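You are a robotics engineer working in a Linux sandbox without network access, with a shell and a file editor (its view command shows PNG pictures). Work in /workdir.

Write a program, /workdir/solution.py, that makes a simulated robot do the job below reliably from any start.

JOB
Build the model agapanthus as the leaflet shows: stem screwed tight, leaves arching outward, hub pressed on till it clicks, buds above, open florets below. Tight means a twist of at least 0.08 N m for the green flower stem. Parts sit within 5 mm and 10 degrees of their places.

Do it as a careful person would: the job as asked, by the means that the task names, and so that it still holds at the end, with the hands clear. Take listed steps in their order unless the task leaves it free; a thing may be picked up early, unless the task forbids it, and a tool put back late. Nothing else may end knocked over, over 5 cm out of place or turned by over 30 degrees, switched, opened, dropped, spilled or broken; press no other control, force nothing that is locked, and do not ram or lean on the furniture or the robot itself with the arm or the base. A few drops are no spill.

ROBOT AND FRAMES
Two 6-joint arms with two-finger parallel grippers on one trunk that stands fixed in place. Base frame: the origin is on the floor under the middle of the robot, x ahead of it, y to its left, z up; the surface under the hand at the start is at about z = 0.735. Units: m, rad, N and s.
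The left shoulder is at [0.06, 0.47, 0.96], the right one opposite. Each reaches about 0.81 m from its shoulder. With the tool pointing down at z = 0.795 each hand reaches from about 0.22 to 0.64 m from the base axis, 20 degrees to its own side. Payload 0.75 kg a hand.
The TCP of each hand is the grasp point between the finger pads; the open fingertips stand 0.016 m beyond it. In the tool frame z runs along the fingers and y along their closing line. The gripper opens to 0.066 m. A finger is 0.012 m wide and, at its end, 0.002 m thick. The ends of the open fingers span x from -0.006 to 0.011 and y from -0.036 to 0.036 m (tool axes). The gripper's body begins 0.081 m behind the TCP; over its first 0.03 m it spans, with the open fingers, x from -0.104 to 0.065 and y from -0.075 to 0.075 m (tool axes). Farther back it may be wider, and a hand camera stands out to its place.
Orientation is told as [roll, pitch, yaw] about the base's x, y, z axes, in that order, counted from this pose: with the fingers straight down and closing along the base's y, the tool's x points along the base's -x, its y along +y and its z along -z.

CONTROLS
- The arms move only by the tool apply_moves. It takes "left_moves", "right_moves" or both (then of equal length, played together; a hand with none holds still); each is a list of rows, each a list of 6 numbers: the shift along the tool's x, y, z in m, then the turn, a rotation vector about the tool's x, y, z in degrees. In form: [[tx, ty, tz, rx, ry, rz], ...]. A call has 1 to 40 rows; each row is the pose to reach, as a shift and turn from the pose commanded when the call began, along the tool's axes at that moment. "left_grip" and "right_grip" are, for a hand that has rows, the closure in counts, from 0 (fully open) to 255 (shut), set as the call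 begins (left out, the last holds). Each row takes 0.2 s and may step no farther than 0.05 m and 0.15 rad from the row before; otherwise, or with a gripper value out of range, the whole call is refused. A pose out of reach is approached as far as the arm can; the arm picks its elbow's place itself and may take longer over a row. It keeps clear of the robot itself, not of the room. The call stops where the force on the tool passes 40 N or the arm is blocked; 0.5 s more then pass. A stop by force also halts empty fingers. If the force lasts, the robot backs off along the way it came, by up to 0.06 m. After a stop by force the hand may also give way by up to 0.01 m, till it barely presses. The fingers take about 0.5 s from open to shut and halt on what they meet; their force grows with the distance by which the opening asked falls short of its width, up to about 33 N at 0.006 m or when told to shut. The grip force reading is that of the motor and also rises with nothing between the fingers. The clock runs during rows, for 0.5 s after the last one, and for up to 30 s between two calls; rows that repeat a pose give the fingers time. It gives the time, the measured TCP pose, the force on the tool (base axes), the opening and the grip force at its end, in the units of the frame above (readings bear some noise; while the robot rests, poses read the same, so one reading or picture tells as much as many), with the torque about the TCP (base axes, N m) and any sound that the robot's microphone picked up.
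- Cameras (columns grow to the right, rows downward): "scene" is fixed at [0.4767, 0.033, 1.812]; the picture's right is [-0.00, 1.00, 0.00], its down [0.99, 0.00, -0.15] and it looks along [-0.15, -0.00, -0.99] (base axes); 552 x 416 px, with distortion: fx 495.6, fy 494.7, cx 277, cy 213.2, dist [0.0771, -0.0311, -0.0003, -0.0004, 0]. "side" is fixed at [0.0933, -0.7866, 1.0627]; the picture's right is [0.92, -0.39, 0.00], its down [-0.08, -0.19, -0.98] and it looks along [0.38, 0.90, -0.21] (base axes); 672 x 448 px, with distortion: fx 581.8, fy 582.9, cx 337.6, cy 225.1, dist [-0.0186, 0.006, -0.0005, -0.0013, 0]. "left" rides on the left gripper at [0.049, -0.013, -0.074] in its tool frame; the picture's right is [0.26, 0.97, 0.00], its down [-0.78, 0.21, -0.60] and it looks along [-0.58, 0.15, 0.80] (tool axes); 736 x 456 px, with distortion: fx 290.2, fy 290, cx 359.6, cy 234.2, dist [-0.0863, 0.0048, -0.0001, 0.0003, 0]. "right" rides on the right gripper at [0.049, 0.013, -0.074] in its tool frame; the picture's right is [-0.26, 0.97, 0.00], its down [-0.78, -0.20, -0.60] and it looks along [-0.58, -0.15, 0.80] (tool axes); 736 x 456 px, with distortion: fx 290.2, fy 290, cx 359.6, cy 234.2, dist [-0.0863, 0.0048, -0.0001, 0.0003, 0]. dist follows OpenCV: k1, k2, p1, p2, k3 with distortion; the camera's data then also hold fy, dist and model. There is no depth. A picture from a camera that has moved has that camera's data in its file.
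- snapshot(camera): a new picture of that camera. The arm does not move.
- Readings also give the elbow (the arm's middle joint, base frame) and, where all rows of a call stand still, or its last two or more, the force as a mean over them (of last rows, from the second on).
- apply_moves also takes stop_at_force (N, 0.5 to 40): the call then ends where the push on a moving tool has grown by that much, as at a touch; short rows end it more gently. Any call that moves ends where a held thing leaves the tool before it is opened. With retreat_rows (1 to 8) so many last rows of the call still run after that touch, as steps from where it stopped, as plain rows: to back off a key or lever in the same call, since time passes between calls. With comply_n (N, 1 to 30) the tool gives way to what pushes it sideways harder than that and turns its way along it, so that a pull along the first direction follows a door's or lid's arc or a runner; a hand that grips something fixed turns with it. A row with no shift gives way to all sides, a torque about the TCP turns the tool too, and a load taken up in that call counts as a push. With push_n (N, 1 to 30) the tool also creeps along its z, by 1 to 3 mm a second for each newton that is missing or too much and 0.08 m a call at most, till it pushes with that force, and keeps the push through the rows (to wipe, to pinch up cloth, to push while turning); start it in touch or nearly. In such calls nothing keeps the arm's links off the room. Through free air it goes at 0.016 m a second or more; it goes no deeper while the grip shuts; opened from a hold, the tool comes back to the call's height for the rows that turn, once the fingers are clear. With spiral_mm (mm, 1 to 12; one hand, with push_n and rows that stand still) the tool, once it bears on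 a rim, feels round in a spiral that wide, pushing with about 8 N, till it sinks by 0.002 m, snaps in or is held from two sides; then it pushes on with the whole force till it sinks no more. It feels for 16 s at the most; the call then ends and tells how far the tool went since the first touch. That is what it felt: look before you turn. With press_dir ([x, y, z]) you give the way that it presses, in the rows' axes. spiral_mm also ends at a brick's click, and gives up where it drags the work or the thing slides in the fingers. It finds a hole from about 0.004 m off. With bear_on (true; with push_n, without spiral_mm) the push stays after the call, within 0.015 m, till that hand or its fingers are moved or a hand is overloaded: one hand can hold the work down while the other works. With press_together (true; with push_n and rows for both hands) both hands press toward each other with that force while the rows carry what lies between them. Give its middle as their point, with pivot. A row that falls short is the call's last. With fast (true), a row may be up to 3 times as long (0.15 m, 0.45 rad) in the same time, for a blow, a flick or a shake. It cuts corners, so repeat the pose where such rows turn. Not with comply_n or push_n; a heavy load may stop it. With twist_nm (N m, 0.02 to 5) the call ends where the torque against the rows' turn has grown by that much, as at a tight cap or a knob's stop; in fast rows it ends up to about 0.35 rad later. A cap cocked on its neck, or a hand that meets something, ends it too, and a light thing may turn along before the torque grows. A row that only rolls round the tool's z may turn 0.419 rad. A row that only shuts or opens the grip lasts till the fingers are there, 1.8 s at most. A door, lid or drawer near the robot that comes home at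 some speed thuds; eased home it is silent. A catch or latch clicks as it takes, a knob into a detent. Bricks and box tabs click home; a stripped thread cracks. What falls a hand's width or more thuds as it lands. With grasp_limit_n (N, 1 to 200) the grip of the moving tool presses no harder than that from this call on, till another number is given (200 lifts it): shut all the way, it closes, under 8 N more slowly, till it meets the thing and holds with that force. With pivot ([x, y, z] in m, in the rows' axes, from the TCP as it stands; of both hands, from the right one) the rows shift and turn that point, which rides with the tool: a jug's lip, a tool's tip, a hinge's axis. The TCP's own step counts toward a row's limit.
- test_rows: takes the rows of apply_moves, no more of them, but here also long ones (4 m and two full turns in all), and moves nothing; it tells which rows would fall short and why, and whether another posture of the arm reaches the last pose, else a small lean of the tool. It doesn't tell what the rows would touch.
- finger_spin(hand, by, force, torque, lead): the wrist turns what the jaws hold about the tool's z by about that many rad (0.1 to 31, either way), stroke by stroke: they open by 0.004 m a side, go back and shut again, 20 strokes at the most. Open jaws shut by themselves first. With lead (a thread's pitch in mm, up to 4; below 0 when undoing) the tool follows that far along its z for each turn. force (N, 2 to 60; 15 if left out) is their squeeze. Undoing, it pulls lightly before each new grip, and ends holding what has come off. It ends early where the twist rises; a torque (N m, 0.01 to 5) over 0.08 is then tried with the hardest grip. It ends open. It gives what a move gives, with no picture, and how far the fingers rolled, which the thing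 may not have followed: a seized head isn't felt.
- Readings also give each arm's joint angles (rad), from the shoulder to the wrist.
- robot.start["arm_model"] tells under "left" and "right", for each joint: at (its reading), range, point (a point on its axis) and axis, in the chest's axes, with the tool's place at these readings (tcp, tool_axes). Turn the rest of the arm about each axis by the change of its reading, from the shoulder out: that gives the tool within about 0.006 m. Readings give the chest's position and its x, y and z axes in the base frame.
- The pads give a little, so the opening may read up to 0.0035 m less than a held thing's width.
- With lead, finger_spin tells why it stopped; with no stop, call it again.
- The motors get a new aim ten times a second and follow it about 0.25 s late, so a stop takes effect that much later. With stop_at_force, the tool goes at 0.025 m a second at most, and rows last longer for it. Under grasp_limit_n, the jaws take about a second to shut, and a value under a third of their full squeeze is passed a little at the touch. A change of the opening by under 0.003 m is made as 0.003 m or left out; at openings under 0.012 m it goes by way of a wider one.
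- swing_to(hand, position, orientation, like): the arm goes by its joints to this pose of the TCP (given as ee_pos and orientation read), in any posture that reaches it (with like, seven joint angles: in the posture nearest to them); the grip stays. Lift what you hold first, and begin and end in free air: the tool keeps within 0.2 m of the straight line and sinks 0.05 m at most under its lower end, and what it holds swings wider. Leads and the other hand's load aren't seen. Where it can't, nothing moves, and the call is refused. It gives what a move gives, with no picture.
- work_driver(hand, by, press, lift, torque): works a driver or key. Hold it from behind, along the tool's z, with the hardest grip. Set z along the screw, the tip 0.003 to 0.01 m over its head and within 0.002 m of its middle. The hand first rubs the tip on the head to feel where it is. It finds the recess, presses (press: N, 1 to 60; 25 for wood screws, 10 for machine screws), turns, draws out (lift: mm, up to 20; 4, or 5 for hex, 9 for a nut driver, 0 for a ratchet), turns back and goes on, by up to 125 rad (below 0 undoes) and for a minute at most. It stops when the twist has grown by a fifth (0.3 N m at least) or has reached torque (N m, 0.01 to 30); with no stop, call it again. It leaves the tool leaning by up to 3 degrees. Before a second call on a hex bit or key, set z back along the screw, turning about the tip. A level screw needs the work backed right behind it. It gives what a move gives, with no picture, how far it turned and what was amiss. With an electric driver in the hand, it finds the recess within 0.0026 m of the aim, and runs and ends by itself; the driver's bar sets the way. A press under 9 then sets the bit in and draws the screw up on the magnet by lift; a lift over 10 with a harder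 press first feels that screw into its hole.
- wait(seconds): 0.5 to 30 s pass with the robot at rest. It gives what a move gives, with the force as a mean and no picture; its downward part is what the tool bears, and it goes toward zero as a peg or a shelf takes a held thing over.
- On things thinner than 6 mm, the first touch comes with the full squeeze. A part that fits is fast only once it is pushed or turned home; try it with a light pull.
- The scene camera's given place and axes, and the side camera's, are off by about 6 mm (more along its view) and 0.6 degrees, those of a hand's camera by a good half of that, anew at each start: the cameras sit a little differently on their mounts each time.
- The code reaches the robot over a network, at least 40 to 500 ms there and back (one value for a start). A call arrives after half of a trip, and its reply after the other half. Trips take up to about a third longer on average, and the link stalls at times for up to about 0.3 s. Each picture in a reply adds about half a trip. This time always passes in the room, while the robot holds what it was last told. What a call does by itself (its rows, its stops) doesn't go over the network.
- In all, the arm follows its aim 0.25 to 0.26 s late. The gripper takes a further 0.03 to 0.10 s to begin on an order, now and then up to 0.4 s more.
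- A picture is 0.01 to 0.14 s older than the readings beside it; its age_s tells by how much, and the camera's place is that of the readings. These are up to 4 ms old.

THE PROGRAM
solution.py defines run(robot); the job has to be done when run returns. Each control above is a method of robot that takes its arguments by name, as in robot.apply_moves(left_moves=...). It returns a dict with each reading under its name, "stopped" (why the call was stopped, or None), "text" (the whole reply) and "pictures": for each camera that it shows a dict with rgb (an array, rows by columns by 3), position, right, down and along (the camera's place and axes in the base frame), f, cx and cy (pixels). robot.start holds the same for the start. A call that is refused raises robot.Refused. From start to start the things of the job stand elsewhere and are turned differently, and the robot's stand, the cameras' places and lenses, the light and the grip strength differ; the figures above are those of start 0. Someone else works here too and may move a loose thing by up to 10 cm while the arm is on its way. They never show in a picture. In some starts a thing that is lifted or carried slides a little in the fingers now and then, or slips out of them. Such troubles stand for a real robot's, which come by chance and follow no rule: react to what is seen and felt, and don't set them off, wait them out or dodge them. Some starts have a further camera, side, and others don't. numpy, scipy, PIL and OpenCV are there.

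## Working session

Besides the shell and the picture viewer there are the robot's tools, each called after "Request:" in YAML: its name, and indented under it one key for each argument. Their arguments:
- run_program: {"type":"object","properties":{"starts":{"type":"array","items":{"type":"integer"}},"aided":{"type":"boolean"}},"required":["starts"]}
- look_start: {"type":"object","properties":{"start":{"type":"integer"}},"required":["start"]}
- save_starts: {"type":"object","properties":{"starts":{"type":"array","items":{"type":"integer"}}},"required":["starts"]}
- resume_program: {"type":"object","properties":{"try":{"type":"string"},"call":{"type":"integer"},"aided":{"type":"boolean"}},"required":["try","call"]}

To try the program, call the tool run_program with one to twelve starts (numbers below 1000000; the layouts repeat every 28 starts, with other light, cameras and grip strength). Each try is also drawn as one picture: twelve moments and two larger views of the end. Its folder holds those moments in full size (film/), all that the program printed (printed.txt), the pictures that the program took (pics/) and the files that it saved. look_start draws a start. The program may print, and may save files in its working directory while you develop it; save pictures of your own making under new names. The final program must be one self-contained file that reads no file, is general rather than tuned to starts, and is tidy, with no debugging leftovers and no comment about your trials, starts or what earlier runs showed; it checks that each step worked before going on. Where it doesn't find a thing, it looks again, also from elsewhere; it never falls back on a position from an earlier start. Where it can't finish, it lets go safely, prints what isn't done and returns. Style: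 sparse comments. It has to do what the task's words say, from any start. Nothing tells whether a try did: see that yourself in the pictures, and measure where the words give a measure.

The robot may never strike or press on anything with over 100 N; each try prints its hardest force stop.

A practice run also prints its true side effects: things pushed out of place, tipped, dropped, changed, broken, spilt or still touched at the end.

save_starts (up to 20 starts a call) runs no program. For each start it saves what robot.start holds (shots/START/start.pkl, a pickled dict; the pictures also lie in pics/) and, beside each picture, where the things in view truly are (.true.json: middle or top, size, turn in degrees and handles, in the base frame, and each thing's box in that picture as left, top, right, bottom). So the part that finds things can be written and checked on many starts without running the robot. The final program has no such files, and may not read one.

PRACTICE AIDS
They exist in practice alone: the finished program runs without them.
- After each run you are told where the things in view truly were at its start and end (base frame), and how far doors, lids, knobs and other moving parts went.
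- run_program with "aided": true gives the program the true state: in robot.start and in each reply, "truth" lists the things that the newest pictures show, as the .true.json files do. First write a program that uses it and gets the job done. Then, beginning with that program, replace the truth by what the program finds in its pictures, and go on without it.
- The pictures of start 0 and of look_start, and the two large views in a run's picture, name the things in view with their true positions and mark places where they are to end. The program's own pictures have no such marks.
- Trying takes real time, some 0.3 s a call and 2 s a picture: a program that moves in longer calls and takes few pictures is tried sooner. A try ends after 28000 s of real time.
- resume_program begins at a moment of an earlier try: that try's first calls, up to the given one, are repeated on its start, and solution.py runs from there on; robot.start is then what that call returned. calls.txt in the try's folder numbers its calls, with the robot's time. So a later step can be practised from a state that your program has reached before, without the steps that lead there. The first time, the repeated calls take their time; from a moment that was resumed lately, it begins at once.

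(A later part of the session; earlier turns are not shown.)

```bash
cd /workdir; cat src/70_task.py
```

```text
# ----------------------------------------------------------------- the job

ORDER = (STEM, LEAF, HUB, BUD, FLORET)


    """A part that is needed is nowhere to be found."""


class Builder:
    """Goes through the leaflet's steps, and checks and mends the work as it goes."""

    def __init__(self, place):
        self.place, self.body, self.arms = place, place.body, place.arms
        self.handler = Handler(place)
        self.planner = self.handler.planner
        self.plinth, stem, hub = map(place.one, (PLINTH, STEM, HUB))
        in_line_with_a_leaf = spin(np.radians(np.arange(0, 360, 18)))
        self.seats = [
            Seat(STEM, self.plinth, ON_STUD, 0.0111, tight=0.0036),
            *[Seat(LEAF, self.plinth, slot @ shift(-0.0146 * EZ), 0.016, play=0.06) for slot in SLOTS],
            Seat(HUB, stem, ON_SPIGOT @ in_line_with_a_leaf, 0.011, tight=0.001),
            *[Seat(kind, hub, tube @ shift(0.0137 * EZ), 0.0133, play=0.11)
              for kind, tubes in ((BUD, BUD_TUBES), (FLORET, FLORET_TUBES)) for tube in tubes]]
        self.fasteners, self.fastened, self.site = {STEM: self.screw, HUB: self.press}, set(), np.zeros(3)

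    def done(self, seat):
        return seat.part and (seat.kind not in self.fasteners or seat in self.fastened)

    def vacate(self, seat):
        for other in self.seats:
            if other.part and other.base is seat.part:
                self.vacate(other)
        self.place.forget(seat.part)
        seat.vacate()

    def loose(self, *kinds):
        return [thing for thing in self.place.things if thing.kind in kinds and thing not in self.plinth.stack]

    def model_at(self, T, kinds=ORDER):
        """Points on the finished model, if its plinth had the pose T."""
        bases = {PLINTH: [T], STEM: [T @ ON_STUD], HUB: T @ ON_STUD @ ON_SPIGOT @ spin(np.radians([0, 36]))}
        return cloud_of([(seat.kind.mesh, base @ seat.local[0]) for seat in self.seats if seat.kind in kinds for base in bases[seat.base.kind]])

    def sites(self, movable):
        """Moves that bring the plinth within reach and clear of the rest, best first, each with the parts in its way."""
        bench, T = self.place.one(BENCH), self.plinth.T
        moves = grid(np.arange(-24, 10), np.arange(-20, 21), (0,)) / 100
        spots, ways = T[:3, 3] + moves, np.linspace(0, moves @ T[:3, :2], 16, axis=1)

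        def hindrance(things):
            gaps = cKDTree(carry(inv(T), cloud_of(standing(things)))[::3, :2]).query(ways, p=np.inf)[0] - 0.055
            return gaps.min(1) < np.minimum(gaps[:, 0] - 0.001, 0.012), 4 * ramp(gaps[:, -1], 0.11, 0) ** 2

        by_the_rack, other = (norm(spots[:, :2] - shoulder(hand)[:2], axis=1)
                              for hand in sorted(HANDS, key=lambda hand: norm(shoulder(hand) - self.place.one(RACK).centre)))
        near, far = np.sort([by_the_rack, other], 0)
        to_leaflet = -carry(inv(bench.T), spots)[:, 0]
        blocked, costs = hindrance(set(self.place.things) - {bench, *self.plinth.stack, *movable})
        costs += (4 * norm(moves, axis=1) + 0.5 * moves.any(1) + 12 * ramp(near, 0.5, 0.6) ** 2 + 20 * (near > 0.545)
                  + 3 * ramp(far, 0.6, 0.8) ** 2 + 2 * ramp(by_the_rack, 0.54, 0.62) + 4 * ramp(spots[:, 0], 0.37, 0.48) ** 2
                  + 3 * ramp(to_leaflet, 0.25, 0.12) ** 2 + ramp(to_leaflet, 0.22, 0.27))
        in_the_way = {}
        for thing in movable:
            in_the_way[thing], crowding = hindrance([thing])
            costs += np.minimum(crowding + 9 * in_the_way[thing], 5 if thing.kind is HUB else 2)
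        for k in np.argsort(costs):
            if not blocked[k] and to_leaflet[k] < 0.265:
                yield moves[k], [thing for thing in movable if in_the_way[thing][k]]

    def arrange(self):
        """Slides the plinth to where the hands can work all round it, and lays aside the parts that it would hem in."""
        if norm(self.plinth.T[:3, 3] - self.site) < 0.03:
            return
        movable = [thing for thing in self.loose(*ORDER) if not (thing.holder or at_home(thing)) and self.planner.takings(thing)]
        handle, grips = (self.seats[0].part, COLLAR) if self.seats[0].part else (self.plinth, STUD)
        for move, in_the_way in itertools.islice(self.sites(movable), 0, 40, 4):
            if (visits := self.planner.takings(handle, grips, np.linspace(0, move, 4)[1:], self.plinth.stack)) or not move.any():
                break
        else:
            raise Blocked('the plinth cannot be brought within reach')
        track = shift(np.linspace(0, move, 4)) @ self.plinth.T
        for thing in movable:
            if thing in in_the_way or not self.planner.takings(thing, more=[self.model_at(track[-1], (STEM, *ORDER[:ORDER.index(thing.kind)]))]):
                self.handler.take(thing, self.planner.taking(thing))
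                self.handler.put_down(self.arms[thing.holder], [self.model_at(track[-1]), *carry(track, PLINTH.mesh.skin)])
                self.place.review()
        if move.any():
            arm, grip = visits[0].arm, visits[0].grip
            self.place.park(arm.other)
            self.handler.approach(arm, handle, grip)
            self.handler.close(arm, handle, grip)
            self.plinth.move(shift(arm.drag(move)) @ self.plinth.T)
            self.handler.release(arm)
            self.handler.measure({self.plinth: STANDING}, self.body.look(arm.hand))
        self.site = self.plinth.T[:3, 3]

    def screw(self, seat):
        """Runs the stem down by its shaft till the fingers slip, then tightens it by its wider collar."""
        stem, handler = seat.part, self.handler
        visit = self.planner.taking(stem, SHAFT)
        arm, heights, twists = visit.arm, [np.inf, np.inf], [0]
        handler.watch(arm, stem.T, visit.postures[::2])
        handler.approach(arm, stem, visit.grip)
        arm.hold = visit.grip
        while True:
            arm.grip(visit.grip.opening)
            arm.roll(-2.8 - SIDE[arm.hand] * arm.q[5], seat.T[:3, 3])
            handler.measure({stem: LOOSE, self.plinth: STANDING}, self.body.look(*HANDS))
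            heights.append(seat.offset(stem.T)[1])
            if not seat.holds(stem):
                raise Lost(stem)
            if heights[-1] > heights[-3] - 0.0005 or heights[-1] < 0.0007 and np.mean(twists) > 0.08:
                break
            arm.reach(pose(arm.tool[:3, :3], carry(seat.T @ visit.grip.tool, PAD) + heights[-1] * EZ) @ shift(-PAD), 0.0015)
            handler.close(arm, stem, visit.grip)
            centre, twists = carry(arm.tool, PAD), []
            for _ in range(4):
                arm.roll(1.4, centre, force=-EZ)
                twists.append(-arm.torque @ arm.tool[:3, 2])
        handler.release(arm)
        if heights[-1] > 0.001:
            raise Failure('the stem does not run down its thread')
        visit = self.planner.taking(stem, COLLAR)
        handler.approach(visit.arm, stem, visit.grip)
        handler.close(visit.arm, stem, visit.grip)
        for tool in stem.T @ spin(-np.arange(0.1, 0.45, 0.1)) @ inv(stem.T) @ visit.arm.tool:
            visit.arm.step(tool)
        handler.release(visit.arm)
        stem.move(seat.T)

    def press(self, seat):
        """Pushes on the top of the hub with shut fingers, harder and harder, till it clicks."""
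        hub, visit = seat.part, self.planner.taking(seat.part, CROWN)
        arm = visit.arm
        self.handler.watch(arm, hub.T @ shift(0.03 * EZ), visit.postures)
        self.handler.approach(arm, hub, visit.grip, self.body.look(arm.other.hand), short=0.004)
        arm.hold = visit.grip
        for force in (3, 8, 13, 17, 21, 25, 29):
            arm.step(hub.T @ visit.grip.tool, 0.002, force=-force * EZ)
            if self.body.clicked:
                break
        self.handler.release(arm)
        if not self.body.clicked:
            raise Failure('the hub did not click')

    def lay_aside(self, unless=None):
        for arm in self.arms.values():
            if arm.load and arm.load.kind is not unless:
                self.handler.put_down(arm, [self.model_at(self.plinth.T)])
                self.place.review()

    def fetch(self, seat):
        """Brings a part to a seat: the one in hand, one that is in the seat's way, or else the handiest."""
        loose = self.loose(seat.kind)
        if not loose:
            raise Failure('no %s is at hand' % seat.name)
        loose = [thing for thing in loose if thing.holder] or [thing for thing in loose if norm(seat.offset(thing.T)[:2]) < 0.02] or loose
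        thing, step = self.planner.plan(loose, seat)
        if step:
            self.handler.bring(thing, seat, step)
            return thing
        if not loose[0].holder:
            self.unblock(self.place.rng.choice(loose))
        raise Blocked('no %s could be brought to its seat' % seat.name)

    def unblock(self, thing):
        """Picks up a part that is of no use as it lies, or else one that is in its way, or else pushes it along."""
        for part in sorted(self.loose(*ORDER), key=lambda part: norm(part.centre - thing.centre)):
            if norm(part.centre - thing.centre) < 0.06 and not at_home(part) and (visits := self.planner.takings(part)):
                return self.handler.take(part, visits[0])
        if not at_home(thing):
            self.handler.shove(thing)

    def install(self, seat):
        searches = itertools.count()
        while not (seat.part or self.loose(seat.kind)):
            if next(searches) == 3:
                raise Gone
            self.place.review()
        for other in self.seats:
            for thing in self.loose(other.kind):
                if not other.part and not thing.holder and other.base in self.plinth.stack and other.holds(thing):
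                    other.fill(thing)
        self.lay_aside(unless=None if seat.part else seat.kind)
        self.arrange()
        if not seat.part:
            self.fastened.discard(seat)
            self.body.clicked = False
            seat.fill(self.fetch(seat))
        if not self.done(seat):
            self.fasteners[seat.kind](seat)
            self.fastened.add(seat)

    def inspect(self):
        """Looks at the model from both sides, and frees the seats whose parts don't sit in them."""
        centres, views = np.array([thing.centre for thing in self.plinth.stack]), []
        for arm in self.arms.values():
            for _ in range(0 if arm.load else 2):
                views += self.place.peek(arm, (centres.min(0) + centres.max(0)) / 2, (0.26, 0.34), 0.3, [view.T for view in views])
        if len(views) < 2:
            raise Blocked('the model cannot be looked at')
        self.handler.measure({self.plinth: STANDING}, views)
        for seat in self.seats:
            if seat.part and not self.handler.sits(seat, seat.part, views):
                self.vacate(seat)
        if self.place.lost:
            self.place.review()

    def free_hands(self):
        """Opens and draws back hands that have lost their load or were closed on something else."""
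        for arm in self.arms.values():
            thing = arm.load
            if arm.hold and (not thing or arm.opening < SHUT):
                self.handler.release(arm)
                if thing:
                    self.place.forget(thing)

    def recover(self, troubles):
        self.body.call('wait', seconds=1.0)
        self.free_hands()
        *earlier, trouble = troubles
        doubted = [trouble.thing] if isinstance(trouble, Lost) and not trouble.thing.holder else []
        if isinstance(trouble, Blocked) or sum(str(other) == str(trouble) for other in earlier) % 2:
            self.lay_aside()
        if doubted or self.place.missing():
            self.place.review(doubted)
            self.inspect()

    def persist(self, step, *arguments, tries=6):
        """Tries a step till it works, putting things right in between."""
        troubles = []
        while len(troubles) < tries:
            try:
                if troubles:
                    self.recover(troubles)
                return step(*arguments)
            except Failure as failure:
                print('Setback:', failure)
                troubles.append(failure.with_traceback(None))
        with suppress(Failure):
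            self.free_hands()

    def due(self):
        """The unfinished seats of the leaflet's earliest unfinished step: the upright ones first, then from far to near."""
        seats = [seat for seat in self.seats if not self.done(seat)]
        return sorted((seat for seat in seats if seat.kind is seats[0].kind), key=lambda seat: (seat.T[2, 2] < 0.95, -seat.T[0, 3]))

    def build(self):
        rounds = Counter()
        while (seats := self.due()) and rounds[seats[0].kind] < 4:
            rounds[seats[0].kind] += 1
            for seat in seats:
                if all(self.done(other) for other in self.seats if ORDER.index(other.kind) < ORDER.index(seat.kind)):
                    self.persist(self.install, seat)
            self.persist(self.inspect, tries=3)

    def finish(self):
        for arm in self.arms.values():
            with suppress(Failure):
                if arm.load:
                    self.handler.put_down(arm)
        for arm in [*self.arms.values()] * 2:
            with suppress(Failure):
                self.place.park(arm)
        undone = [seat.name for seat in self.seats if not self.done(seat)]
        print('Not done: ' + ', '.join(undone) if undone else 'The agapanthus is built.')


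def run(robot):
    try:
        place = Workplace(Body(robot))
        place.survey()
        builder = Builder(place)
    except Failure as failure:
        print('Nothing is built:', failure)
        return
    with suppress(Gone):
        builder.build()
    builder.finish()
```

```bash
cd /workdir; cat src/40_plan.py src/45_grips.py
```

```text
# ---------------------------------------------------- clearance and routes

STAND = Mesh(block(-100, 195, -620, 620, 760, 840), *[block(-40, 150, y - 85, y + 85, 840, 985) for y in (-470, 470)], grain=0.015)
LEVERS = np.array([0.6, 0.6, 0.45, 0.2, 0.22, 0.12])
ROAMING = (-1, -1.2, 0.5, -3, 0.2, -3), (2, 1.15, 2.6, 3, 1.85, 3)
HORIZON = 0.03


class Failure(Exception):
    """A step didn't work out."""


class Blocked(Failure):
    """There is no free way."""


class Lost(Failure):
    def __init__(self, thing):
        super().__init__('the %s is not where it should be' % thing.kind.name)
        self.thing = thing


def comfort(q, stretch):
    """How far postures are from the arm's limits: positive if usable, 1 if well inside."""
    limits = np.minimum(q - Q_LOW, Q_HIGH - q).min(-1)
    return np.min([(limits - 0.1) / 0.25, (0.595 - stretch) / 0.03, (stretch - 0.22) / 0.05,
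                   (q[..., 4] - 0.25) / 0.3, (1.85 - q[..., 4]) / 0.1, np.ones_like(stretch)], 0)


def distance(a, b):
    return norm((a - b) * LEVERS, axis=-1)


class Room:
    """Clouds of points that an arm has to keep clear of."""

    def __init__(self, clouds, floor=TABLE):
        self.tree = cKDTree(np.concatenate([STAND.skin, *clouds]), 32, balanced_tree=False)
        self.floor = floor

    def gaps(self, centres, radii):
        gaps = np.minimum(centres[..., 2] - self.floor - radii, HORIZON)
        for group in (radii <= 0.016, radii > 0.016):
            if group.any():
                near = self.tree.query(centres[..., group, :], distance_upper_bound=HORIZON + radii[group].max())[0]
                gaps[..., group] = np.minimum(gaps[..., group], near - radii[group])
        return gaps

    def clearance(self, T, balls):
        return self.gaps(carry(T, balls[:, :3]), balls[:, 3]).min(-1)

    def arm_clearance(self, calibration, q, balls):
        tool, elbow, wrist = chain(calibration.hand, q + calibration.zeros)
        forearm = wrist[..., None, :] + np.linspace(0, 0.8, 6)[:, None] * (elbow - wrist)[..., None, :]
        return np.minimum(self.clearance(calibration.base @ tool, balls), self.gaps(forearm, np.full(6, 0.042)).min(-1))


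class Route:
    """The search for an arm's way between two postures. The farther from both, the more clearance it keeps."""

    def __init__(self, room, calibration, ends, balls):
        self.room, self.calibration, self.ends, self.balls = room, calibration, np.array(ends), balls
        self.at_ends, self.tools, self.margin = self.gaps(self.ends), calibration.tool(self.ends), 0.018

    def gaps(self, q):
        return self.room.arm_clearance(self.calibration, q, self.balls)

    @staticmethod
    def leg(a, b):
        return np.linspace(a, b, 2 + int(np.abs((b - a) * LEVERS).sum() / 0.014))[1:]

    def advance(self, a, b):
        """The posture b if the straight way to it is free, else one well before the obstacle."""
        way = self.leg(a, b)
        for first in range(0, len(way), 16):
            q = way[first:first + 16]
            away = norm(self.calibration.tool(q)[:, None, :3, 3] - self.tools[:, :3, 3], axis=2)
            blocked = self.gaps(q) < np.minimum((self.at_ends - 0.003 + 8 * self.margin * away).min(1), self.margin)
            if blocked.any():
                return np.r_[[a], way][int(0.6 * (first + blocked.argmax()))]
        return b

    def beside(self, q, rng):
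        """A posture drawn back and up from q, or one anywhere around it."""
        T = shift(rng.random(3) ** 2 * [-0.06, 0, 0.2]) @ self.calibration.tool(q) @ shift(-0.1 * rng.random() * EZ)
        drawn, stretch = self.calibration.joints(T)
        if stretch > 0.6 or rng.random() < 0.4:
            drawn = q + rng.random() * (0.12 * rng.normal(size=6) / LEVERS - [0, 0.3, 0, 0, 0, 0])
        return np.clip(drawn, *ROAMING)

    def corners(self, rng):
        """Grows ways from both ends till they meet."""
        trees = [[[end]] for end in self.ends]

        def grow(tree, q):
            way = min(tree, key=lambda way: distance(way[-1], q))
            tree.append(way + [self.advance(way[-1], q)])
            return tree[-1][-1]

        for attempt in range(240):
            self.margin = 0.018 if attempt < 80 else 0.008
            own, other = trees[attempt % 2], trees[1 - attempt % 2]
            q = grow(own, self.beside(own[rng.integers(len(own))][-1], rng)) if attempt else own[0][0]
            if grow(other, q) is q:
                return trees[0][-1] + trees[1][-1][-2::-1]
        raise Blocked('no free way for the %s arm' % self.calibration.hand)

    def path(self, rng):
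        corners, legs = self.corners(rng), [self.ends[:1]]
        while len(corners) > 1:
            far = next((k for k in range(len(corners) - 1, 1, -1) if self.advance(corners[0], corners[k]) is corners[k]), 1)
            legs.append(self.leg(corners[0], corners[far]))
            corners = corners[far:]
        return np.concatenate(legs)

    def low_path(self, rng):
        """A path that is fit for carrying: short, low, and over the table."""
        def toll(q):
            spots = self.calibration.tool(q)[:, :3, 3]
            risks = spots[:, 2] - TABLE + 3 * np.maximum(self.tools[:, 0, 3].min() - spots[:, 0], 0)
            return (norm(np.diff(spots, axis=0), axis=1) + 0.3 * distance(q[1:], q[:-1])) @ (risks[1:] + risks[:-1])

        paths = [self.path(rng)]
        with suppress(Blocked):
            paths.extend(self.path(rng) for _ in range(2))
        path = min(paths, key=lambda q: toll(q) + 0.01 * (self.gaps(q) < 0.016).sum())
        self.margin = 0.9 * HORIZON
        for _ in range(100):
            i, j = np.sort(rng.integers(-5, len(path) + 5, 2).clip(0, len(path) - 1))
            a, b, share = path[i], path[j], rng.random() ** 2
            via = share * path[(i + j) // 2] + (1 - share) * (a + b) / 2 + 0.03 * distance(a, b) * rng.normal(size=6) / LEVERS
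            via = np.clip(via, *ROAMING)
            stretch = np.r_[[a], self.leg(a, via), self.leg(via, b)]
            if toll(stretch) < toll(path[i:j + 1]) - 0.002 and self.advance(a, via) is via and self.advance(via, b) is b:
                path = np.r_[path[:i], stretch, path[j + 1:]]
        return path


def viewpoints(calibration, targets, distances, rng, count=1500, lowest=0.15):
    """Postures that show one of the targets in the free part of the hand's picture, and their cameras' poses."""
    height, turn = rng.uniform(lowest, 1, count), rng.uniform(0, 2 * np.pi, count)
    back = np.c_[np.sqrt(1 - height[:, None] ** 2) * np.c_[np.cos(turn), np.sin(turn)], height]
    eye = rng.choice(np.atleast_2d(targets), count) + rng.uniform(*distances, (count, 1)) * back
    sight = np.c_[rng.uniform(-0.3, 0.3, count), rng.uniform(-0.45, -0.25, count), np.ones(count)]
    camera = pose(frame(-back, rng.normal(size=(count, 3))) @ flipped(frame(sight, EX)), eye)
    q, stretch = calibration.joints(camera @ inv(calibration.mount))
    usable = comfort(q, stretch) > 0
    return q[usable], camera[usable]


# ------------------------------------------------------------------- grips

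Grip = namedtuple('Grip', 'tool width opening force dislike inserts')
BACKS = np.array([0.036, 0.016, 0])
APPROACH = shift(-np.outer(BACKS, EZ))
HOVER = 0.016
GENTLY = 4
ACROSS = [sign * lean for sign in (1, -1) for lean in range(45, 136, 15)]


def pinches(at, width, leans, turns=(0,), dislike=0.0, play=10, force=200, within=np.eye(4), inserts=True):
    """Grips on a point of a part (mm), with the fingers leaning from its axis and turned about it (degrees).

    A positive lean puts the hand's camera on the side of the part's foot.
    """
    point = within @ shift(np.array(at) / 1000)
    return [Grip(point @ spin(np.radians(turn)) @ spin(np.radians(lean), 1) @ spin(np.pi, 0) @ shift(-PAD),
                 width / 1000, (width + play) / 1000, force, dislike, inserts) for lean in leans for turn in turns]


def fingertips(at, width, dislike, turns=(0,), back=2.5, within=np.eye(4), inserts=False):
    """Shallow grips, for a part that lies close to the table."""
    return [grip._replace(tool=grip.tool @ shift(-back / 1000 * EZ)) for lean in ACROSS
            for grip in pinches(at, width, (lean,), turns, dislike + abs(abs(lean) - 90) / 60, 5, 15, within, inserts and 45 < lean < 110)]


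def clear_of_part(kind, grips):
    part = Room([kind.mesh.skin], -1)
    return [grip for grip in grips if part.clearance(grip.tool @ APPROACH, hand_balls(grip.opening)).min() > -0.0003]


def on_blade(outward, height, slope):
    return shift(np.array([outward, 0, height]) / 1000) @ spin(np.radians(slope), 1)


GRIPS = {
    STEM: (pinches((0, 0, 120), 13.2, (0,)) + pinches((0, 0, 110), 13.2, (30, 50, 70, 90), dislike=0.3)
           + pinches((0, 0, 60), 13.2, (50, 70, 90), dislike=0.3)
           + pinches((0, 0, 55), 13.2, (-125, -90, -55, 110, 130), dislike=0.5, inserts=False)),
    LEAF: (pinches((0, 0, 32), 2.8, (55, 65, 80, 95), (90, 270))
           + pinches((2, 0, 46), 18.7, (20, 35, 50, 65), (0,), 0.3, force=GENTLY)
           + pinches((5.7, 0, 59), 20, (0, 15, 30, 45), (0, 180), 0.6, force=GENTLY)
           + pinches((17, 0, 76.6), 20, (0, 15, 30), (0, 180), 1.2, force=GENTLY)
           + pinches((0, 0, 0), 2.4, (55, 75, 95), (90, 270), 0.8, within=on_blade(11.3, 67.9, 33))
           + pinches((0, 0, 0), 2.2, (-90, 60, 90, 120), (90, 270), 0.5, within=on_blade(25.5, 82.5, 56), inserts=False)
           + pinches((0, 0, 28), 2.8, (-120, -90, -60, 120), (90, 270), 0.5, inserts=False)),
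    HUB: ([grip for tube in FLORET_TUBES for grip in pinches((0, 0, 24), 9.2, (-25, -10, 10, 30, 50), play=8, within=tube)]
          + pinches((0, 0, 6), 14.6, (110, 140, 180), range(0, 360, 36), 0.5, inserts=False)),
    BUD: (pinches((0, 0, 32), 4.4, (45, 55, 65, 80, 95)) + pinches((0, 0, 63), 13.7, (0, 25, 50, 75), dislike=0.8, force=15)
          + pinches((0, 0, 63), 13.7, (-120, -90, -60, 100, 125), dislike=0.8, force=15, inserts=False)),
    FLORET: (pinches((0, 0, 30), 4.5, (55, 65, 80, 95, 110), dislike=0.2, play=9)
             + pinches((0, 0, 51), 12.2, (80, 95, 110), dislike=0.6, force=15, play=9)
             + pinches((0, 0, 51), 12.2, (-130, -105, -80, 130), dislike=0.6, force=15, play=9, inserts=False)
             + pinches((0, 0, 30), 4.5, (-130, -95, -60, 130), dislike=0.6, play=9, inserts=False)
             + pinches((0, 0, 10), 4.5, (90, 135), dislike=1.0, play=9, inserts=False)),
}
PICKING_GRIPS = {
    STEM: fingertips((0, 0, 28), 13.2, 1.5) + fingertips((0, 0, 6.7), 24.8, 2),
    LEAF: (fingertips((0, 0, 30), 2.8, 1.5, (90, 270), 6) + fingertips((0, 0, 0), 2.2, 1.5, (90, 270), 6, on_blade(25.5, 82.5, 56))
           + [grip for at, width in (((0, 0, 22), 15.2), ((2, 0, 46), 18.7), ((11.3, 0, 67.9), 20), ((34, 0, 88.3), 18.1))
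              for grip in pinches(at, width, range(-165, 180, 30), (0, 180), 1.5, play=8, force=GENTLY, inserts=False)]),
    HUB: ([grip for tube in FLORET_TUBES
           for grip in pinches((0, 0, 24), 9.2, range(-90, 91, 15), range(0, 360, 15), 3, play=6, within=tube, inserts=False)]
          + pinches((0, 0, 6), 14.6, (-140, -110, -80, 80), range(0, 360, 24), 3, play=6, inserts=False)),
    BUD: fingertips((0, 0, 63), 13.7, 1.2) + fingertips((0, 0, 35), 4.4, 1.5, inserts=True),
    FLORET: (fingertips((0, 0, 53), 12.4, 1.2, inserts=True) + fingertips((0, 0, 35), 4.5, 1.5, inserts=True)
             + fingertips((0, 0, 15), 4.5, 2)),
}
PICKING_GRIPS = {kind: clear_of_part(kind, grips) for kind, grips in PICKING_GRIPS.items()}
STUD = pinches((0, 0, 48), 5.9, (0, 15, 30, 45), range(0, 360, 15))
SHAFT = GRIPS[STEM][:1]
COLLAR = pinches((0, 0, 9), 24.8, (45, 55, 65), force=24)
CROWN = [grip for lean in (0, 10, 20) for grip in pinches((0, 0, 60), 0, (lean,), range(0, 360, 30), lean / 20, play=0)]


def effort(calibration, poses):
    """The joint angles for short runs of tool poses, and how awkward each run is."""
    q, stretch = calibration.joints(poses)
    ease = comfort(q, stretch).min(-1)
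    usable = (ease > 0) & (np.ptp(q, axis=-2).max(-1) < 0.9)
    return q, np.where(usable, (1 - ease) ** 2 + 0.1 * np.abs(q[..., 0, 3::2]).sum(-1), np.inf)


def tightness(gaps):
    return np.where(gaps > 0, 3 * ramp(gaps, 0.009, 0) ** 2, np.inf)


def turned(T, kind):
    """All poses that look the same as the poses T."""
    turns = spin(np.radians(np.arange(0, 360, 10 if kind.round else 360)))
    return (np.reshape(T, (-1, 1, 4, 4)) @ turns).reshape(-1, 4, 4)


class Visit:
    """The best way for a hand to come up to a part in one of some poses, and to shift it from there along `ways`."""

    def __init__(self, arm, room, grip, parts, ways):
        at = (parts @ grip.tool)[:, None]
        q, costs = effort(arm.calibration, np.concatenate([at @ APPROACH, shift(ways) @ at], 1))
        balls, checked = hand_balls(grip.opening, grip.width), np.isinf(costs)
        while not checked[costs.argmin()]:
            some = [n for n in np.argsort(costs) if not checked[n]][:4]
            gaps = room.clearance(at[some, 0], balls)
            if (gaps > 0).any():
                gaps[gaps > 0] = room.arm_clearance(arm.calibration, q[some][gaps > 0], balls).min(-1)
            costs[some] += tightness(gaps)
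            checked[some] = True
        self.arm, self.pattern, self.choice = arm, grip, costs.argmin()
        self.cost, self.postures = costs.min(), q[self.choice]
        self.grip = grip._replace(tool=inv(parts[0]) @ at[self.choice, 0])
```

```bash
cd /workdir; cat src/50_motion.py src/25_parts.py
```

```text
# ------------------------------------------------------------------ motion

OPEN, SHUT = 0.0659, 0.0002
STIFFNESS = np.array([43.0, 265, 227, 78, 37, 10.4])


class Arm:
    """One arm. Its joints sag and stick, so what it is told (its aim) is kept apart from where it is (q)."""
    SAG = np.array([0, 45, 18, 78, 40, 0]) / 1000
    STICKING = np.array([2.5, 8.5, 8, 3, 5, 4.5]) / 1000
    STICKING_UNDER_LOAD = np.array([0, 19, 0, 0, 0, 0]) / 1000
    LEAST_TURN = np.array([0.7, 2, 2, 2, 2, 2]) / 1000

    def __init__(self, body, hand):
        self.body, self.hand, self.calibration = body, hand, body.rig.arms[hand]
        self.q = self.aim = self.opening = self.force = self.torque = self.load = self.hold = None
        self.aim_known = False
        self.bias, self.correction = np.zeros(6), np.eye(4)

    @property
    def other(self):
        return self.body.arms[OTHER[self.hand]]

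    @property
    def tool(self):
        return self.correction @ self.calibration.tool(self.q)

    def joints(self, T):
        return self.calibration.joints(inv(self.correction) @ T)

    def balls(self, opening=None):
        balls = hand_balls(self.opening if opening is None else opening)
        return balls if self.load is None else np.r_[balls, load_balls(self.load.kind, self.load.T)]

    def meshes(self, q):
        return arm_meshes(self.hand, q + self.calibration.zeros, self.calibration.tool(q), self.opening)

    def cloud(self, q=None):
        """Points on the arm and its load, as it stands or at the joint angles q."""
        q = self.q if q is None else q
        return cloud_of(self.meshes(q) + ([(self.load.mesh, self.calibration.tool(q) @ self.load.T)] if self.load else []))

    def lag(self, q, way):
        """How far beyond their aim the joints come to rest after turning in the directions `way`."""
        tool, elbow, wrist = chain(self.hand, q[..., None, :] + 1e-5 * np.eye(7, 6))
        height = 0.35 * elbow[..., 2] + 0.55 * wrist[..., 2] + 0.45 * tool[..., 2, 3]
        load = (height[..., 6:] - height[..., :6]) / 1e-5
        return self.bias + self.SAG * load - (self.STICKING + self.STICKING_UNDER_LOAD * np.abs(load)) * way

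    def lose_aim(self):
        self.aim, self.aim_known = self.q - np.clip(0, self.lag(self.q, 1), self.lag(self.q, -1)), False

    def send(self, aims, **options):
        """Runs through joint aims, with further rows where they lie too far apart."""
        aims = np.r_[[self.aim], aims]
        while True:
            poses = fk(self.hand, aims)
            steps = twist_to(poses[:-1], poses[1:])
            long = np.nonzero((norm(steps[:, :3], axis=1) > 0.148) | (norm(steps[:, 3:], axis=1) > 0.049))[0]
            if not len(long):
                break
            aims = np.insert(aims, long + 1, (aims[long] + aims[long + 1]) / 2, 0)
        for first in range(1, len(aims), 40):
            rows = twist_to(np.eye(4), inv(poses[first - 1]) @ poses[first:first + 40])
            options[self.hand + '_moves'] = np.c_[rows[:, 3:], np.degrees(rows[:, :3])].tolist()
            reply = self.body.call('apply_moves', **options)
            self.aim = aims[first:first + 40][-1]
            trouble = reply['stopped'] or next((reply[key] for key in reply if 'out of reach' in key), None)
            if trouble:
                self.lose_aim()
                self.other.lose_aim()
                raise Failure('the %s arm stopped: %s' % (self.hand, trouble))

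    def regain_aim(self):
        T = fk(self.hand, self.aim)
        self.body.call('swing_to', hand=self.hand, position=T[:3, 3].tolist(), like=np.insert(self.aim, 2, 0).tolist(),
                       orientation=Rotation.from_matrix(T[:3, :3] @ DOWN).as_euler('xyz').tolist())
        self.aim_known = True

    def travel(self, goal, room):
        """Goes to the joint angles `goal` by a free way, the more slowly the closer things are."""
        route = Route(room, self.calibration, (self.q, goal), self.balls())
        path = route.low_path(self.body.rng) if self.load else route.path(self.body.rng)
        gaps, poses = route.gaps(path[1:]), fk(self.hand, path)
        steps = twist_to(poses[:-1], poses[1:])
        pace = np.clip(gaps / HORIZON, 0.25, 1) ** 1.3
        rows = np.r_[0, np.cumsum(np.maximum(norm(steps[:, :3], axis=1) / 0.13, norm(steps[:, 3:], axis=1) / 0.04) / pace)]
        marks = np.linspace(0, rows[-1], 2 + int(rows[-1]))
        marks = np.r_[marks[:-1], marks[-1] - marks[1] * np.array([0.4, 0.1, 0])]
        path = np.stack([np.interp(marks, rows, joint) for joint in path.T], 1)
        aims = path[1:] - self.lag(path[1:], np.tanh(np.diff(path, axis=0) / np.diff(marks)[:, None].clip(1e-6) / 0.002))
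        if not self.aim_known:
            freest = np.interp(marks[1:], rows[1:], gaps).argmax()
            self.send(aims[:freest + 1])
            self.regain_aim()
            aims = aims[freest:]
        self.send(np.r_[aims, aims[-1:], [goal - self.lag(goal, 0)]])
        self.bias, self.correction = np.zeros(6), np.eye(4)
        if norm((fk(self.hand, self.q) - poses[-1])[:3, 3]) > 0.007:
            self.regain_aim()

    def drive(self, path, learning=0.0, force=(0, 0, 0), point=PAD, **options):
        """Follows a short joint path, while a point of the tool pushes with a force."""
        torques = jacobian(self.hand, self.q + self.calibration.zeros).T @ np.r_[np.cross(self.tool[:3, :3] @ point, force), force]
        way = np.clip(np.diff(np.r_[[self.q], path], axis=0) * len(path) / self.LEAST_TURN, -1, 1)
        self.send(path - self.lag(path, way) + torques / STIFFNESS, **options)
        self.bias = np.clip(self.bias + learning * np.clip(self.q - path[-1], -0.006, 0.006), -0.012, 0.012)

    def step(self, goal, stride=0.0025, **manner):
        """Moves the tool straight to a pose nearby."""
        twist = twist_to(self.tool, goal)
        count = 1 + int(max(norm(twist[3:]), 0.08 * norm(twist[:3])) / stride)
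        path = self.joints(nudged(self.tool, np.linspace(0, 1, count + 1)[1:, None] * twist))[0]
        self.drive(self.q + wrap(path - self.q), **manner)

    def turns_for(self, moves, point, joints):
        """Small turns of some of the joints that shift a point of the tool."""
        J = jacobian(self.hand, self.q + self.calibration.zeros)
        J = np.r_[0.03 * J[:3], J[3:] - skew(self.tool[:3, :3] @ point) @ J[:3]] * joints
        return moves @ np.linalg.pinv(J)[:, 3:].T

    def nudge(self, move, point=PAD, learning=0.3):
        """Shifts a point of the tool by a few millimetres without the shoulder, which sticks the most."""
        goal = self.q + self.turns_for(move, point, [1, 0, 1, 1, 1, 1])
        self.drive(np.linspace(self.q, goal, 2 + int(norm(move) / 0.0025))[1:], learning)

    def roll(self, by, centre, **manner):
        """Turns the upright hand about its pads, which stay over a centre."""
        path = self.q + np.linspace(0, SIDE[self.hand] * by, 2 + int(abs(by) / 0.14))[1:, None] * np.eye(6)[5]
        misses = centre - carry(self.correction @ self.calibration.tool(path), PAD)
        self.drive(path + self.turns_for(misses * [1, 1, 0], PAD, [1, 0, 0, 1, 1, 0]), **manner)

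    def drag(self, move):
        """Slides a heavy thing over the table, taking up a part of its weight; returns how far it came."""
        start, pull, length = self.tool, 1.0, norm(move)
        for _ in range(60):
            done = (self.tool[:3, 3] - start[:3, 3]) @ unit(move)
            if done > length - 0.004:
                break
            ahead = min(0.012, length - done)
            self.step(shift((done + ahead) * unit(move)) @ start, 0.004, force=pull * unit(move) + 5 * EZ)
            made = (self.tool[:3, 3] - start[:3, 3]) @ unit(move) - done
            pull = np.clip(pull + 0.7 * np.clip(1 - made / ahead, -1, 1), 0, 10)
        self.step(self.tool)
        return (self.tool[:3, 3] - start[:3, 3]) * [1, 1, 0]

    def reach(self, goal, tolerance=0.001, point=PAD, tries=8, stride=0.0025):
        """Brings a point of the tool to where the pose `goal` puts it; returns how far off it stays."""
        for _ in range(tries):
            miss = carry(goal, point) - carry(self.tool, point)
            if norm(miss) > 0.0045 or norm(twist_to(self.tool, goal)[:3]) > 0.04:
                self.step(goal, stride, learning=0.15)
            elif norm(miss) > tolerance:
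                self.nudge(0.8 * miss, point)
        return norm(carry(goal, point) - carry(self.tool, point))

    def grip(self, opening, **options):
        counts = int(np.clip(round(255 * (1 - opening / OPEN)), 0, 255))
        if abs(opening - self.opening) > 0.001 or not opening:
            self.send([self.aim], **{self.hand + '_grip': counts}, **options)


class Body:
    """The robot: its arms, its cameras and its microphone."""

    def __init__(self, robot):
        self.robot, self.rng = robot, np.random.default_rng(0)
        pictures = robot.start['pictures']
        self.rig = Rig({hand: inv(read_pose(robot.start, hand)) @ given_pose(pictures[hand]) for hand in HANDS})
        self.arms = {hand: Arm(self, hand) for hand in HANDS}
        self.fixed = {name: Station((0.012, 0.008), given_pose(pictures[name])) for name in pictures if name not in HANDS}
        self.clicked = False
        self.read(robot.start)
        for arm in self.arms.values():
            arm.lose_aim()

    def read(self, reply):
        for hand, arm in self.arms.items():
            arm.q, arm.opening = read_joints(reply, hand), reply[hand + '_opening']
            arm.force, arm.torque = np.array(reply[hand + '_force']), np.array(reply[hand + '_ft_torque'])
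        self.clicked |= any(sound in str(reply.get('heard')) for sound in ('click', 'snap'))

    def call(self, control, **arguments):
        try:
            reply = getattr(self.robot, control)(**arguments)
        except self.robot.Refused as refusal:
            raise Failure('%s was refused: %s' % (control, refusal)) from None
        if 'left_ee_pos' in reply:
            self.read(reply)
        return reply

    def look(self, *cameras):
        pictures = {name: self.call('snapshot', camera=name)['pictures'][name] for name in cameras}
        stations = dict(self.fixed)
        for hand, arm in self.arms.items():
            stations[hand] = Station((0.0015, 0.0005), calibration=arm.calibration, q=arm.q)
        openings = {hand: arm.opening for hand, arm in self.arms.items()}
        return [View(picture, name, stations, openings) for name, picture in pictures.items()]


# ------------------------------------------------------- the kit and the robot

class Kind:
    """A sort of thing. Its origin is the middle of its foot, and z points up its axis."""

    def __init__(self, name, *bodies, grain=0.003, round=False, centre=None):
        self.name, self.round = name, round
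        self.mesh = Mesh(*bodies, grain=grain)
        self.centre = self.mesh.middle if centre is None else np.array(centre) / 1000

    @property
    def hue(self):
        return list(self.mesh.probes)[-1]

    @cached_property
    def hull(self):
        return ConvexHull(self.mesh.triangles.reshape(-1, 3))

    def lowest(self, T):
        return carry(T, self.hull.points[self.hull.vertices])[..., 2].min(-1)

    @cached_property
    def rests(self):
        """Poses in which it could lie on the plane z = 0."""
        faces = np.unique(self.hull.equations.round(4), axis=0)
        height = -(faces[:, :3] @ self.centre + faces[:, 3])
        below = self.centre + height[:, None] * faces[:, :3]
        faces = faces[(below @ faces[:, :3].T + faces[:, 3]).max(1) < 0.001]
        return pose(flipped(frame(-faces[:, :3], [0.9, 0.3, 0.2])), -faces[:, 3:] * EZ)


class Thing:
    """A thing with its pose: in the room, or in the tool frame of the hand that holds it."""
    riders, squash = (), np.eye(4)

    def __init__(self, kind, T, holder=None):
        self.kind, self.mesh, self.T, self.holder = kind, kind.mesh, T, holder

    def seen_in(self, view):
        return view.stations[self.holder].tool @ self.T if self.holder else self.T

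    def move(self, T, apart=()):
        for rider in self.riders:
            if rider not in apart:
                rider.move(T @ inv(self.T) @ rider.T, apart)
        self.T = T

    def squeeze(self, share, tool=np.eye(4)):
        """Narrows its shape along the closing line of a hand."""
        squash = tool @ np.diag([1, share, 1, 1]) @ inv(tool)
        self.squash = inv(rigid(squash)) @ squash
        bodies = [(carry(self.squash, corners), faces, tone) for corners, faces, tone in self.kind.mesh.bodies]
        self.mesh = Mesh(*bodies) if share < 1 else self.kind.mesh

    def tool_for(self, grip):
        return rigid(self.squash @ grip.tool @ shift(PAD)) @ shift(-PAD)

    @property
    def stack(self):
        """It and all that is built onto it."""
        return [self] + [thing for rider in self.riders for thing in rider.stack]

    @property
    def centre(self):
        return carry(self.T, self.kind.centre)


def socket(tilt, turn):
    return shift(0.0275 * EZ) @ spin(np.radians(turn)) @ spin(np.radians(tilt), 1)


BUD_TUBES = [socket(0, 0)] + [socket(32, 36 + 72 * k) for k in range(5)]
FLORET_TUBES = [socket(62, 72 * k) for k in range(5)]
ON_STUD, ON_SPIGOT = shift(0.0405 * EZ), shift(0.1339 * EZ)
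SLOTS = [spin(k * np.pi / 2) @ shift([0.032, 0, 0.0394]) for k in range(4)]
BOARD_HOLES = shift(np.delete(grid((-70, 0, 70), (-97.5, -32.5, 32.5, 97.5), (4,)), 8, 0) / 1000)
RACK_SLOTS = shift(grid((-75, -25, 25, 75), (0,), (3.7,)) / 1000) @ spin(-np.pi / 2)
RACK_PEGS = shift(grid((55, -55), (58,), (3.8,)) / 1000)
LEAN = np.radians(15)

BENCH = Kind('bench', block(-350, 132, -484, 484, -20, 0), block(0, 4, -212, 212, 0, 303, 'grey', spin(LEAN, 1)),
             block(4, 6, -218, 218, 0, 308, None, spin(LEAN, 1)), block(15, 117, -560, 560, 485, 700), grain=0.012)
WALL = Mesh(block(0, 2, -800, 700, 0, 700), grain=0.012)
BOARD = Kind('bud board', block(-95, 95, -125, 125, 0, 24.6, 'wood'), grain=0.005)
RACK = Kind('leaf rack', block(-100, 100, -89.3, 15.4, 0, 23, 'wood'), block(-100, 100, 14.4, 85, 0, 3.5, 'wood'),
            *[lathe([(2.8, 0), (2.8, 10)], None, peg, 6) for peg in RACK_PEGS], grain=0.005)
PLINTH = Kind('plinth', block(-55, 55, -55, 55, 0, 23.3, 'grey'), block(-50, 50, -50, 50, 23.3, 39.4, 'grey'),
              lathe([(2.94, 38.4), (2.94, 49.1), (1.94, 51.6)], 'grey'),
              *[block(-1.95, 1.95, -7.6, 7.6, 0, 0.01, 'hole', slot) for slot in SLOTS], grain=0.004)
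STEM = Kind('stem', lathe([(12.4, 0), (12.4, 13.4)], 'green'), lathe([(6.6, 12.4), (6.6, 134.5)], 'green', sides=16),
            lathe([(3.9, 133.5), (3.9, 142.4), (2.5, 145.2)], 'green'), round=True, centre=(0, 0, 58))
LEAF = Kind('leaf', strap([(0, 0, 14, 2.85), (0, 20.9, 15, 2.85), (0.3, 39.3, 18, 2.7), (5.7, 59.1, 20, 2.5),
                           (16.9, 76.6, 20, 2.3), (34, 88.3, 18.1, 2.1), (53.2, 92, 13.1, 1.9), (70.7, 87.7, 2.5, 1.7)]),
            centre=(13, 0, 53))
HUB = Kind('hub', lathe([(7.3, 0), (7.3, 22.5)], 'green'),
           lathe([(13 * np.sin(a), 27.5 - 13 * np.cos(a)) for a in np.linspace(0.4, 2.2, 6)], 'green', sides=16),
           *[lathe([(4.6, 9), (4.6, 27), (3.7, 27), (2.5, 22), (0.1, 15)], 'green', T) for T in BUD_TUBES + FLORET_TUBES],
           centre=(0, 0, 31))
BUD = Kind('bud', lathe([(1.4, 0), (2.2, 2.5), (2.2, 40.6)], 'green'),
           lathe([(2.27, 37.6), (3.5, 44), (5.7, 52), (6.8, 60), (6.9, 67), (5.5, 73), (2.85, 76.5), (1.2, 77.5)], 'purple'),
           round=True, centre=(0, 0, 55))
FLORET = Kind('floret', lathe([(1.4, 0), (2.25, 2.5), (2.25, 39.8)], 'green'),
              lathe([(2.1, 37.8), (3.5, 40.8), (5.6, 46), (6.2, 53), (6.2, 60)], 'blue'),
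              lathe([(7.5, 59), (11, 68), (18, 75)], 'ragged blue'), round=True, centre=(0, 0, 48))


def finger(*rings, tone=None, side=1, opening=0.0):
    return loft([(oblong(*ring) + EY * opening / 2) * [1, side, 1] for ring in rings], tone)


PAD = np.array([0.003, 0, 0.01])
TIP, KNUCKLE = np.array([-1.45, 8.5, -0.1, 1.55, 15.2]), np.array([-19.2, 17.9, 4.9, 23.3, -33])
FINGER_ROOT = ((-20, 19, 4, 24, -31), (-24, 23, 4.5, 29, -37), (-28, 27, 5, 30, -47), (-24, 24, 6, 31, -75))
FINGERS = {side: Mesh(finger(TIP + [-1, 1, -0.2, 1, 1], *FINGER_ROOT, side=side), grain=0.005) for side in (1, -1)}
PALM = Mesh(block(-36, 29, -78, 78, -100, -76), block(29, 63, -27, 27, -90, -76), block(-114, -40, -25, 25, -135, -96),
            block(-40, 22, -27, 27, -132, -100), grain=0.008)
LINKS = [Mesh(block(-a, a, -a, a, -20, 1000 * length + b), grain=0.012)
         for a, b, length in ((36, 30, UPPER_ARM), (28, 20, FOREARM), (27, -130, HAND))]
FINGER_BALLS = packed(finger(*[TIP + share * (KNUCKLE - TIP) for share in (0, 0.08, 0.18, 0.32, 0.5, 0.72, 1)],
                             *FINGER_ROOT[2:])[0])
PALM_BALLS = np.concatenate([packed(body[0], 0.02) for body in PALM.bodies])


def hand_meshes(tool, opening):
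    return [(mesh, tool @ shift(side * EY * opening / 2)) for side, mesh in FINGERS.items()] + [(PALM, tool)]


def arm_meshes(hand, q, tool, opening):
    """The (mesh, pose) pairs of an arm, fingers first."""
    joints = np.array([shoulder(hand), *chain(hand, q)[1:], tool[:3, 3]])
    links = pose(frame(np.diff(joints, axis=0), [0.01, 0.02, 1]), joints[:3])
    return [*hand_meshes(tool, opening), *zip(LINKS, links)]


def cloud_of(meshes):
    return np.concatenate([carry(T, mesh.skin) for mesh, T in meshes])


def hand_balls(*openings):
    one = np.concatenate([FINGER_BALLS + [0, opening / 2, 0, 0] for opening in openings])
    return np.r_[one, one * [1, -1, 1, 1], PALM_BALLS, grid((0,), (0,), (-0.15, -0.175, -0.2), (0.037,))]


def load_balls(kind, T):
    points = kind.mesh.skin[np.unique(np.rint(kind.mesh.skin / 0.008), axis=0, return_index=True)[1]]
    return np.c_[carry(T, points), np.full(len(points), 0.002)]
```

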